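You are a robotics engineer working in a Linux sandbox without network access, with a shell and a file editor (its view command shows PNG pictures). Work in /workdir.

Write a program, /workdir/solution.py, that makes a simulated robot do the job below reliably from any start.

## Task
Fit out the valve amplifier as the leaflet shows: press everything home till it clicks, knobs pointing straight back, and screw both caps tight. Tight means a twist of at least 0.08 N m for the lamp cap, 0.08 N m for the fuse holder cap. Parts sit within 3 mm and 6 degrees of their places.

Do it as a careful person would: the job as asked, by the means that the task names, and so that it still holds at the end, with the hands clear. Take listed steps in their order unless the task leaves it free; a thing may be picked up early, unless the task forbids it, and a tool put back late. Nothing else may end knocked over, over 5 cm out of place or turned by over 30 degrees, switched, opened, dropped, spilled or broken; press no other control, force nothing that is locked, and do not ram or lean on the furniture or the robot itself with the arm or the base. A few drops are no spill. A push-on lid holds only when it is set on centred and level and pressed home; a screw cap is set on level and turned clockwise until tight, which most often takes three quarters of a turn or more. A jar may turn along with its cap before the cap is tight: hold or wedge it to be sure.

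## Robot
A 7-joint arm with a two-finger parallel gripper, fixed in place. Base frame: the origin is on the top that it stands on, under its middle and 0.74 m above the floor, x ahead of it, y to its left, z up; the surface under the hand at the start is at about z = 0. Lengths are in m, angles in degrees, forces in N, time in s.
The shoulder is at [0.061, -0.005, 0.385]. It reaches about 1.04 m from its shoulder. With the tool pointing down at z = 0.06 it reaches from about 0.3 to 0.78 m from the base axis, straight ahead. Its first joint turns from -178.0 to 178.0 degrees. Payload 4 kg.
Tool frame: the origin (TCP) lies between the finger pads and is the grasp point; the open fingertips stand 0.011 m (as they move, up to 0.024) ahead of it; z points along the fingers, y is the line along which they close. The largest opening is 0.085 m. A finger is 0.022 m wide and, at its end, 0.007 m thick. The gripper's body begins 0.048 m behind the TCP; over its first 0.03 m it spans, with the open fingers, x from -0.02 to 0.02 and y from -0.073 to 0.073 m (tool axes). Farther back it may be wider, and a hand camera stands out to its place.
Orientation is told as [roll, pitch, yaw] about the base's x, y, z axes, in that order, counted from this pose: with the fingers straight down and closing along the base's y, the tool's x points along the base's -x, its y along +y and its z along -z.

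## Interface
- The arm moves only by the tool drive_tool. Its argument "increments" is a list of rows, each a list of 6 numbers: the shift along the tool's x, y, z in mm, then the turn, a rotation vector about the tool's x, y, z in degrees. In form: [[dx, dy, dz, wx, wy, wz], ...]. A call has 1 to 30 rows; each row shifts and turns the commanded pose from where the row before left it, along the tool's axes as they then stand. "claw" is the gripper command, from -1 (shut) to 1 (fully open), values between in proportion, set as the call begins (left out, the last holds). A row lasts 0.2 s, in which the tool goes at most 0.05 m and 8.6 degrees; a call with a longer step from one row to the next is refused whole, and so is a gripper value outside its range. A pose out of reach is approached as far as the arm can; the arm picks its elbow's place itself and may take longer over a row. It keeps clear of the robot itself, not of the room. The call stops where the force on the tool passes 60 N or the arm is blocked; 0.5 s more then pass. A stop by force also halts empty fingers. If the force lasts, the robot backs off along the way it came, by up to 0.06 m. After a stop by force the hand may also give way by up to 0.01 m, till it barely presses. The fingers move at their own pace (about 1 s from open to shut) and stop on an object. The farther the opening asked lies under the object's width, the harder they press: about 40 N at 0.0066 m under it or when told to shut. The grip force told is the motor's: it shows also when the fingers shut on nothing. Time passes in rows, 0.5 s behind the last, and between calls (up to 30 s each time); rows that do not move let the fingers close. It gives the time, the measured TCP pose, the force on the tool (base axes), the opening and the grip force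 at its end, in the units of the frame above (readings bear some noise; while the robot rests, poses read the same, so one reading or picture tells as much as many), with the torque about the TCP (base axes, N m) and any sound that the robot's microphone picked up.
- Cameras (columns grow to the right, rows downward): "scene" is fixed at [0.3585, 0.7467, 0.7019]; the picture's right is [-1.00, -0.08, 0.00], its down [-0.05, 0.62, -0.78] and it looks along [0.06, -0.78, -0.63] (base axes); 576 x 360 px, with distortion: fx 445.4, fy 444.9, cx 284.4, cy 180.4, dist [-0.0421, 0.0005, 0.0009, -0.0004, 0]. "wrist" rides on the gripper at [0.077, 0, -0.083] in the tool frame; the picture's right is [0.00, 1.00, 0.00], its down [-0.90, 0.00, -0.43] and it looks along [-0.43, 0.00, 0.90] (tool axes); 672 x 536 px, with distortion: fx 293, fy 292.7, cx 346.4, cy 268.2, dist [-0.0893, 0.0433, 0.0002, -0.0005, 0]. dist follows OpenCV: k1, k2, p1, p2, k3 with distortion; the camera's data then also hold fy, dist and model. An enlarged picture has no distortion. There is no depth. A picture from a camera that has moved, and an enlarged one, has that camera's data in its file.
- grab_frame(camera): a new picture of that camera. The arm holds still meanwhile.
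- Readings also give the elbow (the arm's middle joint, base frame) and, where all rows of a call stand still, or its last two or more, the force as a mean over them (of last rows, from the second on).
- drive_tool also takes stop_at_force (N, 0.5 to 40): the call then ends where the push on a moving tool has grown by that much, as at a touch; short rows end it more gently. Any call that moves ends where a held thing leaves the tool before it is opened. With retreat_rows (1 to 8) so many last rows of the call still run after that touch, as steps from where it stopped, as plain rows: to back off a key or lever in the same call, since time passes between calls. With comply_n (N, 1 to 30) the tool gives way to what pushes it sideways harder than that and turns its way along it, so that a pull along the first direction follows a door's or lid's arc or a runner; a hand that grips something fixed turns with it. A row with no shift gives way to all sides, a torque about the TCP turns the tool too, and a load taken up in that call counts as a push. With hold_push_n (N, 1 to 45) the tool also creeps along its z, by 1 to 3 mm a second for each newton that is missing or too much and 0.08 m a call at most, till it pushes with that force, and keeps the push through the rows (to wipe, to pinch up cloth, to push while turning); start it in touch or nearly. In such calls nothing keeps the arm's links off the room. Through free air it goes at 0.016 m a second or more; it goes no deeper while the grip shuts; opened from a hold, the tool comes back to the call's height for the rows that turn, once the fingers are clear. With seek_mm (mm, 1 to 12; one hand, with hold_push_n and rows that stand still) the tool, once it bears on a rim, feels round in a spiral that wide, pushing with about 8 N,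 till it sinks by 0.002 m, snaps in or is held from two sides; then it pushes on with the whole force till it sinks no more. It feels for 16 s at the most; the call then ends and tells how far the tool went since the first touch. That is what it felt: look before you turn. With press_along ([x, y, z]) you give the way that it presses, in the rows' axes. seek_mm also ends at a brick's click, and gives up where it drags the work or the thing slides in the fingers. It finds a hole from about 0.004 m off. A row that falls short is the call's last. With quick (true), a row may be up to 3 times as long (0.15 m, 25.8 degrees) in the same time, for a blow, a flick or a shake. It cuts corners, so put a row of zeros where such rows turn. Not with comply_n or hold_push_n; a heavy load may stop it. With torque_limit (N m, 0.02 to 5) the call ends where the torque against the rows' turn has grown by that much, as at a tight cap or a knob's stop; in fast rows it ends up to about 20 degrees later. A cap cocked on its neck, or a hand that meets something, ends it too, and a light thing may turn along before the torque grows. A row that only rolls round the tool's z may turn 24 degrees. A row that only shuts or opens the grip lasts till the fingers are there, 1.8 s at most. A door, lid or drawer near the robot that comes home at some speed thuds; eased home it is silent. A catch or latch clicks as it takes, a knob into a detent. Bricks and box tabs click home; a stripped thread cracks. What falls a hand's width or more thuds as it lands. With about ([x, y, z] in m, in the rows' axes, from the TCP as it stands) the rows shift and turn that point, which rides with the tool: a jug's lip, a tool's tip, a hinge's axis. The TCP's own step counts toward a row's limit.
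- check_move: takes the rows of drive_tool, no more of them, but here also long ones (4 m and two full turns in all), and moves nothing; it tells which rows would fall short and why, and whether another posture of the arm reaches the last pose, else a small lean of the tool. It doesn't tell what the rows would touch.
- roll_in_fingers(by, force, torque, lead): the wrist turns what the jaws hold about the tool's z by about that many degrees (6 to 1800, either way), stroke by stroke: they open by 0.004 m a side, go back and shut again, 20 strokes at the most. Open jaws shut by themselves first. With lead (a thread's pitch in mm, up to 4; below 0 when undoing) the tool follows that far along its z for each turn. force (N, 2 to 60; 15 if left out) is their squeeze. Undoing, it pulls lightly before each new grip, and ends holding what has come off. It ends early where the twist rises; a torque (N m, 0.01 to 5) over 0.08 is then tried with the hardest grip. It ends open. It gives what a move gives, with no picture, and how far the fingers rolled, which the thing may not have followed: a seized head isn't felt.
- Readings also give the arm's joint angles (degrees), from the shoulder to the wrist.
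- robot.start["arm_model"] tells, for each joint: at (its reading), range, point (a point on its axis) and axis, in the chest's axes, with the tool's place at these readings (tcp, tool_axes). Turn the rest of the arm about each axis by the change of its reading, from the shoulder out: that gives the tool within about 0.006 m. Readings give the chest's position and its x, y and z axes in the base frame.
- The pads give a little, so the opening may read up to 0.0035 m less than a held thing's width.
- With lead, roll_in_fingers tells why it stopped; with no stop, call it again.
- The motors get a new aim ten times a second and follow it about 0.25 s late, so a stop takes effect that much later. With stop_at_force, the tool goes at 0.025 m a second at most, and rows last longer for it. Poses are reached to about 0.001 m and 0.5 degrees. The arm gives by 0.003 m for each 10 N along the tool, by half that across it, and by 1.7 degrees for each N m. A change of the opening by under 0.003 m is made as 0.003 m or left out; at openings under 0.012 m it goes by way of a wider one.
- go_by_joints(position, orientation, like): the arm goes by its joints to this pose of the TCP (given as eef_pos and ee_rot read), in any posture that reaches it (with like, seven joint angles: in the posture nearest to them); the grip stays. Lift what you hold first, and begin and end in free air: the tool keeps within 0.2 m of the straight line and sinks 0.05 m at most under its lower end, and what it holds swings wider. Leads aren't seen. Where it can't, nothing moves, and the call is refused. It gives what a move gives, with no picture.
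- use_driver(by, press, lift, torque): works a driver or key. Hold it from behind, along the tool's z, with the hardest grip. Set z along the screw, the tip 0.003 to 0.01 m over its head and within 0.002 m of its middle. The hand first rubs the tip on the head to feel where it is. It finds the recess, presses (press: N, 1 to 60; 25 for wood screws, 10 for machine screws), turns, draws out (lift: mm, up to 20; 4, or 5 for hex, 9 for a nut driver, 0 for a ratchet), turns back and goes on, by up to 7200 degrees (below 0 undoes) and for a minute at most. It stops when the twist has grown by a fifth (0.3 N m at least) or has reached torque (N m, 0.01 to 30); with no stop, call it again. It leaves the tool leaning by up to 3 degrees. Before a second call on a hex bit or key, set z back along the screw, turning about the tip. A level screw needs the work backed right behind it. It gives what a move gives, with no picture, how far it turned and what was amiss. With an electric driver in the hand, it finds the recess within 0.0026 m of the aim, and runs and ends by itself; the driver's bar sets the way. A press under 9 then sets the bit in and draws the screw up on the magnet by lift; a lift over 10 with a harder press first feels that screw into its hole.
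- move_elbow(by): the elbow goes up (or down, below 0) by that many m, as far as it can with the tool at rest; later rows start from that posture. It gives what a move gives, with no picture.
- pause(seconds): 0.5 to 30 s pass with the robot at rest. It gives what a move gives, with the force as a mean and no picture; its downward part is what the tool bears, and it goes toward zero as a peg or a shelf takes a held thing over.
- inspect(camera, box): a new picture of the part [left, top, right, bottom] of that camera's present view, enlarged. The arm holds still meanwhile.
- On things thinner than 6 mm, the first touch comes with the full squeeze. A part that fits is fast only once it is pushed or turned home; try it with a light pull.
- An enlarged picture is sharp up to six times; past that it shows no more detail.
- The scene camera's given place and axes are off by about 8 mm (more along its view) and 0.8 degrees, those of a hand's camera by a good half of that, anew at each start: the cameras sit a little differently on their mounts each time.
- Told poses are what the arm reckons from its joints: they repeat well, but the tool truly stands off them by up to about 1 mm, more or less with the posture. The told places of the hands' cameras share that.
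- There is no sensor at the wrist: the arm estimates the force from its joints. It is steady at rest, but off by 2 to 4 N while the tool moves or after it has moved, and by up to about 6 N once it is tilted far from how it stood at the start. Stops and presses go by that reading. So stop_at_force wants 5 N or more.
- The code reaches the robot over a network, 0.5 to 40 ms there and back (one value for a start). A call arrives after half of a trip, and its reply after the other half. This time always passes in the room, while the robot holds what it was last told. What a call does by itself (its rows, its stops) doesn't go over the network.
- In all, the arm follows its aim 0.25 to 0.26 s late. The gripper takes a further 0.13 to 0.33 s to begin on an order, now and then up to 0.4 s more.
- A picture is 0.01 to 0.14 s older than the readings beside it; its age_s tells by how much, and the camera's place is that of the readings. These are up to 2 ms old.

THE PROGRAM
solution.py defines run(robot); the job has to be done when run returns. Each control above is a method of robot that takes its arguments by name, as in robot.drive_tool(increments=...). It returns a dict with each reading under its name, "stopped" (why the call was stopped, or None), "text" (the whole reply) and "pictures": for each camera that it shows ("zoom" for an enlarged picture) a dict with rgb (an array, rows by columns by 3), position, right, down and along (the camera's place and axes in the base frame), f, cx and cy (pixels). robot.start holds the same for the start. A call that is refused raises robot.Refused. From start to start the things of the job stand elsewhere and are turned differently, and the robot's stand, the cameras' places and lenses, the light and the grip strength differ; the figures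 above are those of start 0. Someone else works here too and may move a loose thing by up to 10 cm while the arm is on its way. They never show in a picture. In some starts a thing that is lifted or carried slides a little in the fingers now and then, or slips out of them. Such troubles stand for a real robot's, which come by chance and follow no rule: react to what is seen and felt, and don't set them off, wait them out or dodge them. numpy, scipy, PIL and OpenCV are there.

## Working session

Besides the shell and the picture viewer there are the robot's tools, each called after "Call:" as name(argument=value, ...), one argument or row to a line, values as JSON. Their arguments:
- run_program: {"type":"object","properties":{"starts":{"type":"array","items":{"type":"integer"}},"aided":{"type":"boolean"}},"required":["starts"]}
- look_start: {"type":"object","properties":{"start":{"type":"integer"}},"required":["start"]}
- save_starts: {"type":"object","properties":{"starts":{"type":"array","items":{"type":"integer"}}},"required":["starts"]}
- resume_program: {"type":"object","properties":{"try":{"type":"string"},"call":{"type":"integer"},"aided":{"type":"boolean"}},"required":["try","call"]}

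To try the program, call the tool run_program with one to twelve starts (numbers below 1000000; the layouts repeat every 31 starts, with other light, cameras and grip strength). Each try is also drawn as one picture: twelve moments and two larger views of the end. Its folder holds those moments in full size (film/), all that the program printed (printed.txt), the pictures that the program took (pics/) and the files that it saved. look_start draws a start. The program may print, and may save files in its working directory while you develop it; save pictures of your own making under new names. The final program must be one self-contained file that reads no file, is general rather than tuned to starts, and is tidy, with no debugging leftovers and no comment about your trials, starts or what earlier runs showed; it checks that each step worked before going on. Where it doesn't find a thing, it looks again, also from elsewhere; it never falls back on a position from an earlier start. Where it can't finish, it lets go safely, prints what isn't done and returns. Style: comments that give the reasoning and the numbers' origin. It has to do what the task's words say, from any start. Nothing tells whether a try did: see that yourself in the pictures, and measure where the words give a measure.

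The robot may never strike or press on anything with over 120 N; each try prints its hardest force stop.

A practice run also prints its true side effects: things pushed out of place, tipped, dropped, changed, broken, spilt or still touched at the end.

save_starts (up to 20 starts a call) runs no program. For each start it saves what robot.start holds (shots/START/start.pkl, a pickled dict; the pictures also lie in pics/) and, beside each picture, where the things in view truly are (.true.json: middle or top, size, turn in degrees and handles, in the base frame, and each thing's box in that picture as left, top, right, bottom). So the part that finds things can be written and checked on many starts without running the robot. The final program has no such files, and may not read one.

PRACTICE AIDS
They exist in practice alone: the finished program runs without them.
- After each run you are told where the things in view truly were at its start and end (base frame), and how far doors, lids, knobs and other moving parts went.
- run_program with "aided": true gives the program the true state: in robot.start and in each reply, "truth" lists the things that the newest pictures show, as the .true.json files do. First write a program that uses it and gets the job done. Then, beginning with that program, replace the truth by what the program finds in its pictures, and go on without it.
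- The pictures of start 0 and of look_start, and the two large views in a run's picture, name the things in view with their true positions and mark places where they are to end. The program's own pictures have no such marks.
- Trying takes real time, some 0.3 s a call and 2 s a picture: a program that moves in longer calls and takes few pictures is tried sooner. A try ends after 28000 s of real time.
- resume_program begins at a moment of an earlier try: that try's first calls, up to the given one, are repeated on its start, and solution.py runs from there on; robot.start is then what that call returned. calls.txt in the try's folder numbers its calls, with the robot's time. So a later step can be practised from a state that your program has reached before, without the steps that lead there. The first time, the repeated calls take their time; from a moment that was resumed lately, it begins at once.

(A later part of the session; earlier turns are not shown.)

Call:
run_program(
  starts=[124,125,128,129,133,137,138,139],
)

```text
start 124: the program ran to its end; ended at 1394 s after 923 calls; force stops 0; side effects: none; picture: runs/032_start124/film.png
truly, at the start (base frame, m): amplifier chassis middle [0.356, -0.034, 0.057], turned -135.0 degrees; preamp valve middle [0.588, 0.245, 0.041], turned -136.0 degrees; valve shield middle [0.211, -0.281, 0.039], turned -135.0 degrees; preamp valve middle [0.543, 0.267, 0.011], turned -145.0 degrees; valve shield middle [0.162, -0.332, 0.022], turned 73.0 degrees; preamp valve middle [0.502, 0.161, 0.041], turned -136.0 degrees; valve shield middle [0.125, -0.384, 0.022], turned -146.0 degrees; power valve middle [0.631, 0.201, 0.05], turned -136.0 degrees; power valve middle [0.588, 0.159, 0.05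], turned -136.0 degrees; rectifier valve middle [0.545, 0.117, 0.055], turned -136.0 degrees; amplifier knob middle [0.177, -0.244, 0.017], turned -115.0 degrees; amplifier knob middle [0.134, -0.288, 0.017], turned -170.0 degrees; amplifier knob middle [0.09, -0.332, 0.017], turned -85.0 degrees; amplifier knob middle [0.139, -0.222, 0.017], turned -145.0 degrees; amplifier knob middle [0.095, -0.266, 0.017], turned -105.0 degrees; amplifier knob middle [0.051, -0.31, 0.017], turned 170.0 degrees
truly, at the end (base frame, m): amplifier chassis middle [0.356, -0.035, 0.057], turned -135.0 degrees; valve shield middle [0.461, 0.073, 0.083], turned -60.0 degrees; valve shield middle [0.422, 0.034, 0.083], turned -45.0 degrees; valve shield middle [0.383, -0.005, 0.083], turned 105.0 degrees; power valve middle [0.293, -0.094, 0.094], turned -150.0 degrees; power valve middle [0.337, -0.051, 0.094], turned -158.0 degrees; rectifier valve middle [0.247, -0.138, 0.099], turned 145.0 degrees; amplifier knob middle [0.262, -0.032, 0.064], turned -134.0 degrees; amplifier knob middle [0.355, 0.061, 0.064], turned -135.0 degrees; amplifier knob middle [0.293, -0.001, 0.064], turned -136.0 degrees; amplifier knob middle [0.324, 0.03, 0.064], turned -135.0 degrees; amplifier knob middle [0.386, 0.092, 0.064], turned -135.0 degrees; amplifier knob middle [0.418, 0.123, 0.064], turned -135.0 degrees; lamp cap middle [0.226, -0.067, 0.073], turned -90.0 degrees; fuse holder cap middle [0.193, -0.101, 0.079], turned -75.0 degrees; knob board middle [0.117, -0.279, 0.01], turned -135.0 degrees
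done 19 t1394 cpu89 calls 923 rss 478 1 troubles 277:the bulb is not where it should be

start 125: the program ran to its end; ended at 1207 s after 793 calls; force stops 0; side effects: none; picture: runs/032_start125/film.png
truly, at the start (base frame, m): amplifier chassis middle [0.28, 0.21, 0.057], turned -90.0 degrees; preamp valve middle [0.24, 0.586, 0.041], turned -93.0 degrees; valve shield middle [0.434, -0.108, 0.014], turned -59.0 degrees; preamp valve middle [0.194, 0.597, 0.01], turned 158.0 degrees; valve shield middle [0.348, -0.115, 0.039], turned -90.0 degrees; preamp valve middle [0.186, 0.504, 0.011], turned 62.0 degrees; valve shield middle [0.348, -0.18, 0.039], turned -90.0 degrees; power valve middle [0.302, 0.583, 0.05], turned -93.0 degrees; amplifier knob middle [0.298, -0.047, 0.017], turned -70.0 degrees; amplifier knob middle [0.298, -0.109, 0.017], turned -125.0 degrees; amplifier knob middle [0.298, -0.171, 0.017], turned -40.0 degrees; amplifier knob middle [0.255, -0.059, 0.017], turned -100.0 degrees; amplifier knob middle [0.255, -0.121, 0.017], turned -60.0 degrees; amplifier knob middle [0.255, -0.183, 0.017], turned -145.0 degrees; lamp cap middle [0.21, -0.045, 0.023], turned -90.0 degrees; fuse holder cap middle [0.21, -0.093, 0.019], turned -90.0 degrees
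truly, at the end (base frame, m): amplifier chassis middle [0.28, 0.21, 0.057], turned -90.0 degrees; valve shield middle [0.278, 0.25, 0.083], turned 15.0 degrees; valve shield middle [0.278, 0.305, 0.083], turned 15.0 degrees; preamp valve middle [0.278, 0.25, 0.081], turned -34.0 degrees; valve shield middle [0.278, 0.36, 0.083], turned -135.0 degrees; power valve middle [0.278, 0.123, 0.094], turned -120.0 degrees; power valve middle [0.278, 0.185, 0.094], turned -165.0 degrees; rectifier valve middle [0.277, 0.06, 0.099], turned -165.0 degrees; amplifier knob middle [0.212, 0.189, 0.064], turned -91.0 degrees; amplifier knob middle [0.212, 0.365, 0.064], turned -91.0 degrees; amplifier knob middle [0.212, 0.145, 0.064], turned -89.0 degrees; amplifier knob middle [0.212, 0.233, 0.064], turned -90.0 degrees; amplifier knob middle [0.212, 0.277, 0.064], turned -90.0 degrees; amplifier knob middle [0.212, 0.321, 0.064], turned -89.0 degrees; lamp cap middle [0.212, 0.095, 0.073], turned -45.0 degrees; fuse holder cap middle [0.212, 0.048, 0.079], turned -45.0 degrees
done 19 t1207 cpu83 calls 793 rss 480 0 troubles

start 128: the program ran to its end; ended at 1102 s after 726 calls; force stops 0; side effects: none; picture: runs/032_start128/film.png
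truly, at the start (base frame, m): amplifier chassis middle [0.355, -0.035, 0.057], turned -136.0 degrees; preamp valve middle [0.572, 0.253, 0.041], turned -133.0 degrees; valve shield middle [0.211, -0.281, 0.039], turned -135.0 degrees; preamp valve middle [0.531, 0.21, 0.041], turned -133.0 degrees; valve shield middle [0.165, -0.327, 0.039], turned -135.0 degrees; preamp valve middle [0.458, 0.203, 0.011], turned 24.0 degrees; valve shield middle [0.119, -0.373, 0.039], turned -135.0 degrees; power valve middle [0.618, 0.211, 0.05], turned -133.0 degrees; power valve middle [0.576, 0.167, 0.05], turned -133.0 degrees; rectifier valve middle [0.535, 0.123, 0.055], turned -133.0 degrees; amplifier knob middle [0.178, -0.244, 0.017], turned -115.0 degrees; amplifier knob middle [0.134, -0.288, 0.017], turned -170.0 degrees; amplifier knob middle [0.09, -0.332, 0.017], turned -85.0 degrees; amplifier knob middle [0.139, -0.222, 0.017], turned -145.0 degrees; amplifier knob middle [0.095, -0.266, 0.017], turned -105.0 degrees; amplifier knob middle [0.051, -0.31, 0.017], turned 170.0 degrees
truly, at the end (base frame, m): amplifier chassis middle [0.355, -0.035, 0.057], turned -136.0 degrees; valve shield middle [0.423, 0.033, 0.083], turned -5.0 degrees; valve shield middle [0.462, 0.071, 0.083], turned -1.0 degrees; valve shield middle [0.383, -0.005, 0.083], turned 179.0 degrees; power valve middle [0.291, -0.094, 0.094], turned -157.0 degrees; power valve middle [0.336, -0.051, 0.094], turned 134.0 degrees; rectifier valve middle [0.246, -0.137, 0.099], turned 149.0 degrees; amplifier knob middle [0.261, -0.031, 0.064], turned -136.0 degrees; amplifier knob middle [0.357, 0.061, 0.064], turned -138.0 degrees; amplifier knob middle [0.325, 0.03, 0.064], turned -134.0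 degrees; amplifier knob middle [0.293, 0.0, 0.064], turned -137.0 degrees; amplifier knob middle [0.42, 0.122, 0.064], turned -137.0 degrees; amplifier knob middle [0.388, 0.091, 0.064], turned -136.0 degrees; lamp cap middle [0.225, -0.065, 0.073], turned -90.0 degrees; fuse holder cap middle [0.192, -0.098, 0.079], turned -91.0 degrees; knob board middle [0.117, -0.279, 0.01], turned -135.0 degrees
done 19 t1102 cpu71 calls 726 rss 527 0 troubles

start 129: the program ran to its end; ended at 1270 s after 794 calls; force stops 0; side effects: none; picture: runs/032_start129/film.png
truly, at the start (base frame, m): amplifier chassis middle [0.284, 0.126, 0.057], turned 89.0 degrees; preamp valve middle [0.247, 0.527, 0.011], turned 167.0 degrees; valve shield middle [0.36, -0.162, 0.022], turned 101.0 degrees; preamp valve middle [0.238, 0.422, 0.041], turned -90.0 degrees; valve shield middle [0.343, -0.21, 0.039], turned -92.0 degrees; preamp valve middle [0.238, 0.362, 0.041], turned -90.0 degrees; valve shield middle [0.341, -0.275, 0.039], turned -92.0 degrees; power valve middle [0.3, 0.482, 0.05], turned -90.0 degrees; power valve middle [0.3, 0.422, 0.05], turned -90.0 degrees; rectifier valve middle [0.3, 0.362, 0.055], turned -90.0 degrees; amplifier knob middle [0.296, -0.141, 0.017], turned -72.0 degrees; amplifier knob middle [0.293, -0.202, 0.017], turned -127.0 degrees; amplifier knob middle [0.291, -0.264, 0.017], turned -42.0 degrees; amplifier knob middle [0.252, -0.151, 0.017], turned -102.0 degrees; amplifier knob middle [0.25, -0.213, 0.017], turned -62.0 degrees; amplifier knob middle [0.248, -0.275, 0.017], turned -147.0 degrees
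truly, at the end (base frame, m): amplifier chassis middle [0.284, 0.126, 0.057], turned 89.0 degrees; valve shield middle [0.285, 0.086, 0.083], turned -1.0 degrees; valve shield middle [0.283, -0.024, 0.083], turned 14.0 degrees; valve shield middle [0.284, 0.031, 0.083], turned -1.0 degrees; power valve middle [0.289, 0.213, 0.094], turned -122.0 degrees; power valve middle [0.287, 0.151, 0.094], turned -122.0 degrees; rectifier valve middle [0.29, 0.275, 0.099], turned -137.0 degrees; amplifier knob middle [0.354, 0.189, 0.064], turned 88.0 degrees; amplifier knob middle [0.352, 0.101, 0.064], turned 89.0 degrees; amplifier knob middle [0.353, 0.145, 0.064], turned 88.0 degrees; amplifier knob middle [0.351, 0.057, 0.064], turned 88.0 degrees; amplifier knob middle [0.348, -0.031, 0.064], turned 88.0 degrees; amplifier knob middle [0.35, 0.013, 0.064], turned 89.0 degrees; lamp cap middle [0.355, 0.239, 0.073], turned 14.0 degrees; fuse holder cap middle [0.357, 0.286, 0.079], turned -1.0 degrees; valve stand middle [0.27, 0.422, 0.01], turned -90.0 degrees
done 19 t1270 cpu86 calls 794 rss 512 2 troubles 607:the preamp valve is not where it should  | 708:the shield has shifted

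start 133: the program ran to its end; ended at 1554 s after 937 calls; force stops 0; side effects: none; picture: runs/032_start133/film.png
truly, at the start (base frame, m): amplifier chassis middle [0.284, 0.147, 0.057], turned -93.0 degrees; preamp valve middle [0.193, 0.516, 0.011], turned -87.0 degrees; valve shield middle [0.348, -0.1, 0.039], turned -90.0 degrees; preamp valve middle [0.244, 0.474, 0.041], turned -92.0 degrees; valve shield middle [0.348, -0.165, 0.039], turned -90.0 degrees; preamp valve middle [0.242, 0.414, 0.041], turned -92.0 degrees; valve shield middle [0.372, -0.233, 0.022], turned 163.0 degrees; power valve middle [0.308, 0.532, 0.05], turned -92.0 degrees; power valve middle [0.306, 0.472, 0.05], turned -92.0 degrees; rectifier valve middle [0.358, 0.405, 0.015], turned -16.0 degrees; amplifier knob middle [0.298, -0.097, 0.017], turned -70.0 degrees; amplifier knob middle [0.298, -0.159, 0.017], turned -125.0 degrees; amplifier knob middle [0.298, -0.221, 0.017], turned -40.0 degrees; amplifier knob middle [0.255, -0.109, 0.017], turned -100.0 degrees; amplifier knob middle [0.255, -0.171, 0.017], turned -60.0 degrees; amplifier knob middle [0.255, -0.233, 0.017], turned -145.0 degrees
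truly, at the end (base frame, m): amplifier chassis middle [0.284, 0.147, 0.057], turned -93.0 degrees; valve shield middle [0.287, 0.242, 0.083], turned -34.0 degrees; valve shield middle [0.291, 0.297, 0.083], turned -45.0 degrees; valve shield middle [0.284, 0.187, 0.083], turned -3.0 degrees; power valve middle [0.28, 0.122, 0.094], turned -123.0 degrees; power valve middle [0.276, 0.06, 0.094], turned -94.0 degrees; rectifier valve middle [0.272, -0.002, 0.099], turned -102.0 degrees; amplifier knob middle [0.212, 0.086, 0.064], turned -93.0 degrees; amplifier knob middle [0.22, 0.218, 0.064], turned -92.0 degrees; amplifier knob middle [0.217, 0.174, 0.064], turned -95.0 degrees; amplifier knob middle [0.214, 0.13, 0.064], turned -92.0 degrees; amplifier knob middle [0.222, 0.262, 0.064], turned -91.0 degrees; amplifier knob middle [0.225, 0.306, 0.064], turned -95.0 degrees; lamp cap middle [0.209, 0.037, 0.073], turned -48.0 degrees; fuse holder cap middle [0.206, -0.01, 0.079], turned -48.0 degrees; knob board middle [0.28, -0.165, 0.01], turned -90.0 degrees
done 19 t1554 cpu118 calls 937 rss 526 1 troubles 811:the rectifier is not where it should be

start 137: the program ran to its end; ended at 1227 s after 782 calls; force stops 0; side effects: none; picture: runs/032_start137/film.png
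truly, at the start (base frame, m): amplifier chassis middle [0.28, 0.16, 0.057], turned -90.0 degrees; preamp valve middle [0.228, 0.536, 0.041], turned -88.0 degrees; valve shield middle [0.37, -0.095, 0.022], turned -142.0 degrees; preamp valve middle [0.231, 0.476, 0.041], turned -88.0 degrees; valve shield middle [0.348, -0.165, 0.039], turned -90.0 degrees; preamp valve middle [0.245, 0.369, 0.011], turned 0.0 degrees; valve shield middle [0.361, -0.21, 0.022], turned -24.0 degrees; power valve middle [0.29, 0.539, 0.05], turned -88.0 degrees; power valve middle [0.293, 0.479, 0.05], turned -88.0 degrees; rectifier valve middle [0.296, 0.419, 0.055], turned -88.0 degrees; amplifier knob middle [0.298, -0.097, 0.017], turned -70.0 degrees; amplifier knob middle [0.298, -0.159, 0.017], turned -125.0 degrees; amplifier knob middle [0.298, -0.221, 0.017], turned -40.0 degrees; amplifier knob middle [0.255, -0.109, 0.017], turned -100.0 degrees; amplifier knob middle [0.255, -0.171, 0.017], turned -60.0 degrees; amplifier knob middle [0.255, -0.233, 0.017], turned -145.0 degrees
truly, at the end (base frame, m): amplifier chassis middle [0.28, 0.16, 0.057], turned -90.0 degrees; valve shield middle [0.278, 0.2, 0.083], turned -44.0 degrees; valve shield middle [0.278, 0.31, 0.083], turned 15.0 degrees; valve shield middle [0.278, 0.255, 0.083], turned 19.0 degrees; power valve middle [0.278, 0.073, 0.094], turned -90.0 degrees; power valve middle [0.278, 0.135, 0.094], turned -120.0 degrees; rectifier valve middle [0.278, 0.01, 0.099], turned -165.0 degrees; amplifier knob middle [0.212, 0.095, 0.064], turned -90.0 degrees; amplifier knob middle [0.212, 0.183, 0.064], turned -89.0 degrees; amplifier knob middle [0.212, 0.227, 0.064], turned -92.0 degrees; amplifier knob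 middle [0.212, 0.139, 0.064], turned -90.0 degrees; amplifier knob middle [0.212, 0.271, 0.064], turned -91.0 degrees; amplifier knob middle [0.212, 0.315, 0.064], turned -90.0 degrees; lamp cap middle [0.212, 0.045, 0.073], turned 75.0 degrees; fuse holder cap middle [0.212, -0.002, 0.079], turned -45.0 degrees; amplifier leaflet middle [0.53, 0.056, 0.133], turned -87.0 degrees
done 19 t1227 cpu86 calls 782 rss 464 0 troubles

start 138: the program ran to its end; ended at 1367 s after 851 calls; force stops 0; side effects: none; picture: runs/032_start138/film.png
truly, at the start (base frame, m): amplifier chassis middle [0.28, 0.16, 0.057], turned -90.0 degrees; preamp valve middle [0.192, 0.52, 0.011], turned -92.0 degrees; valve shield middle [0.378, -0.064, 0.022], turned 108.0 degrees; preamp valve middle [0.207, 0.373, 0.01], turned -105.0 degrees; valve shield middle [0.348, -0.165, 0.039], turned -90.0 degrees; preamp valve middle [0.256, 0.579, 0.01], turned 72.0 degrees; valve shield middle [0.487, -0.267, 0.014], turned -18.0 degrees; power valve middle [0.3, 0.532, 0.05], turned -90.0 degrees; power valve middle [0.3, 0.472, 0.05], turned -90.0 degrees; rectifier valve middle [0.3, 0.412, 0.055], turned -90.0 degrees; amplifier knob middle [0.298, -0.097, 0.017], turned -70.0 degrees; amplifier knob middle [0.298, -0.159, 0.017], turned -125.0 degrees; amplifier knob middle [0.298, -0.221, 0.017], turned -40.0 degrees; amplifier knob middle [0.254, -0.125, 0.017], turned -127.0 degrees; amplifier knob middle [0.255, -0.171, 0.017], turned -60.0 degrees; amplifier knob middle [0.255, -0.233, 0.017], turned -145.0 degrees
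truly, at the end (base frame, m): amplifier chassis middle [0.28, 0.16, 0.057], turned -90.0 degrees; valve shield middle [0.278, 0.2, 0.083], turned 13.0 degrees; valve shield middle [0.278, 0.31, 0.083], turned -120.0 degrees; valve shield middle [0.278, 0.255, 0.083], turned -105.0 degrees; power valve middle [0.278, 0.135, 0.094], turned -120.0 degrees; power valve middle [0.278, 0.072, 0.094], turned -90.0 degrees; rectifier valve middle [0.278, 0.01, 0.099], turned -165.0 degrees; amplifier knob middle [0.212, 0.139, 0.064], turned -89.0 degrees; amplifier knob middle [0.212, 0.227, 0.064], turned -89.0 degrees; amplifier knob middle [0.212, 0.183, 0.064], turned -91.0 degrees; amplifier knob middle [0.212, 0.095, 0.064], turned -88.0 degrees; amplifier knob middle [0.212, 0.315, 0.064], turned -88.0 degrees; amplifier knob middle [0.212, 0.271, 0.064], turned -90.0 degrees; lamp cap middle [0.212, 0.045, 0.073], turned -45.0 degrees; fuse holder cap middle [0.212, -0.002, 0.079], turned -45.0 degrees; knob board middle [0.28, -0.165, 0.01], turned -90.0 degrees
done 19 t1367 cpu107 calls 851 rss 509 1 troubles 705:the shield is not where it should be

start 139: the program ran to its end; ended at 1051 s after 706 calls; force stops 0; side effects: none; picture: runs/032_start139/film.png
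truly, at the start (base frame, m): amplifier chassis middle [0.283, 0.224, 0.057], turned -89.0 degrees; preamp valve middle [0.238, 0.594, 0.041], turned -90.0 degrees; valve shield middle [0.367, -0.023, 0.022], turned 44.0 degrees; preamp valve middle [0.238, 0.534, 0.041], turned -90.0 degrees; valve shield middle [0.348, -0.115, 0.039], turned -90.0 degrees; preamp valve middle [0.239, 0.474, 0.041], turned -90.0 degrees; valve shield middle [0.348, -0.18, 0.039], turned -90.0 degrees; power valve middle [0.3, 0.595, 0.05], turned -90.0 degrees; power valve middle [0.3, 0.535, 0.05], turned -90.0 degrees; rectifier valve middle [0.301, 0.475, 0.055], turned -90.0 degrees; amplifier knob middle [0.298, -0.047, 0.017], turned -70.0 degrees; amplifier knob middle [0.298, -0.109, 0.017], turned -125.0 degrees; amplifier knob middle [0.298, -0.171, 0.017], turned -40.0 degrees; amplifier knob middle [0.255, -0.059, 0.017], turned -100.0 degrees; amplifier knob middle [0.255, -0.121, 0.017], turned -60.0 degrees; amplifier knob middle [0.255, -0.183, 0.017], turned -145.0 degrees
truly, at the end (base frame, m): amplifier chassis middle [0.283, 0.224, 0.057], turned -89.0 degrees; valve shield middle [0.281, 0.264, 0.083], turned -44.0 degrees; preamp valve middle [0.281, 0.263, 0.081], turned -89.0 degrees; valve shield middle [0.279, 0.373, 0.083], turned 16.0 degrees; valve shield middle [0.28, 0.318, 0.083], turned -119.0 degrees; power valve middle [0.282, 0.136, 0.094], turned -119.0 degrees; power valve middle [0.281, 0.199, 0.094], turned 1.0 degrees; rectifier valve middle [0.283, 0.073, 0.099], turned -104.0 degrees; amplifier knob middle [0.216, 0.158, 0.064], turned -90.0 degrees; amplifier knob middle [0.214, 0.334, 0.064], turned -91.0 degrees; amplifier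 knob middle [0.215, 0.246, 0.064], turned -90.0 degrees; amplifier knob middle [0.216, 0.202, 0.064], turned -91.0 degrees; amplifier knob middle [0.214, 0.29, 0.064], turned -88.0 degrees; amplifier knob middle [0.213, 0.378, 0.064], turned -89.0 degrees; lamp cap middle [0.217, 0.108, 0.073], turned -44.0 degrees; fuse holder cap middle [0.217, 0.061, 0.079], turned -44.0 degrees
done 19 t1051 cpu66 calls 706 rss 500 0 troubles
```

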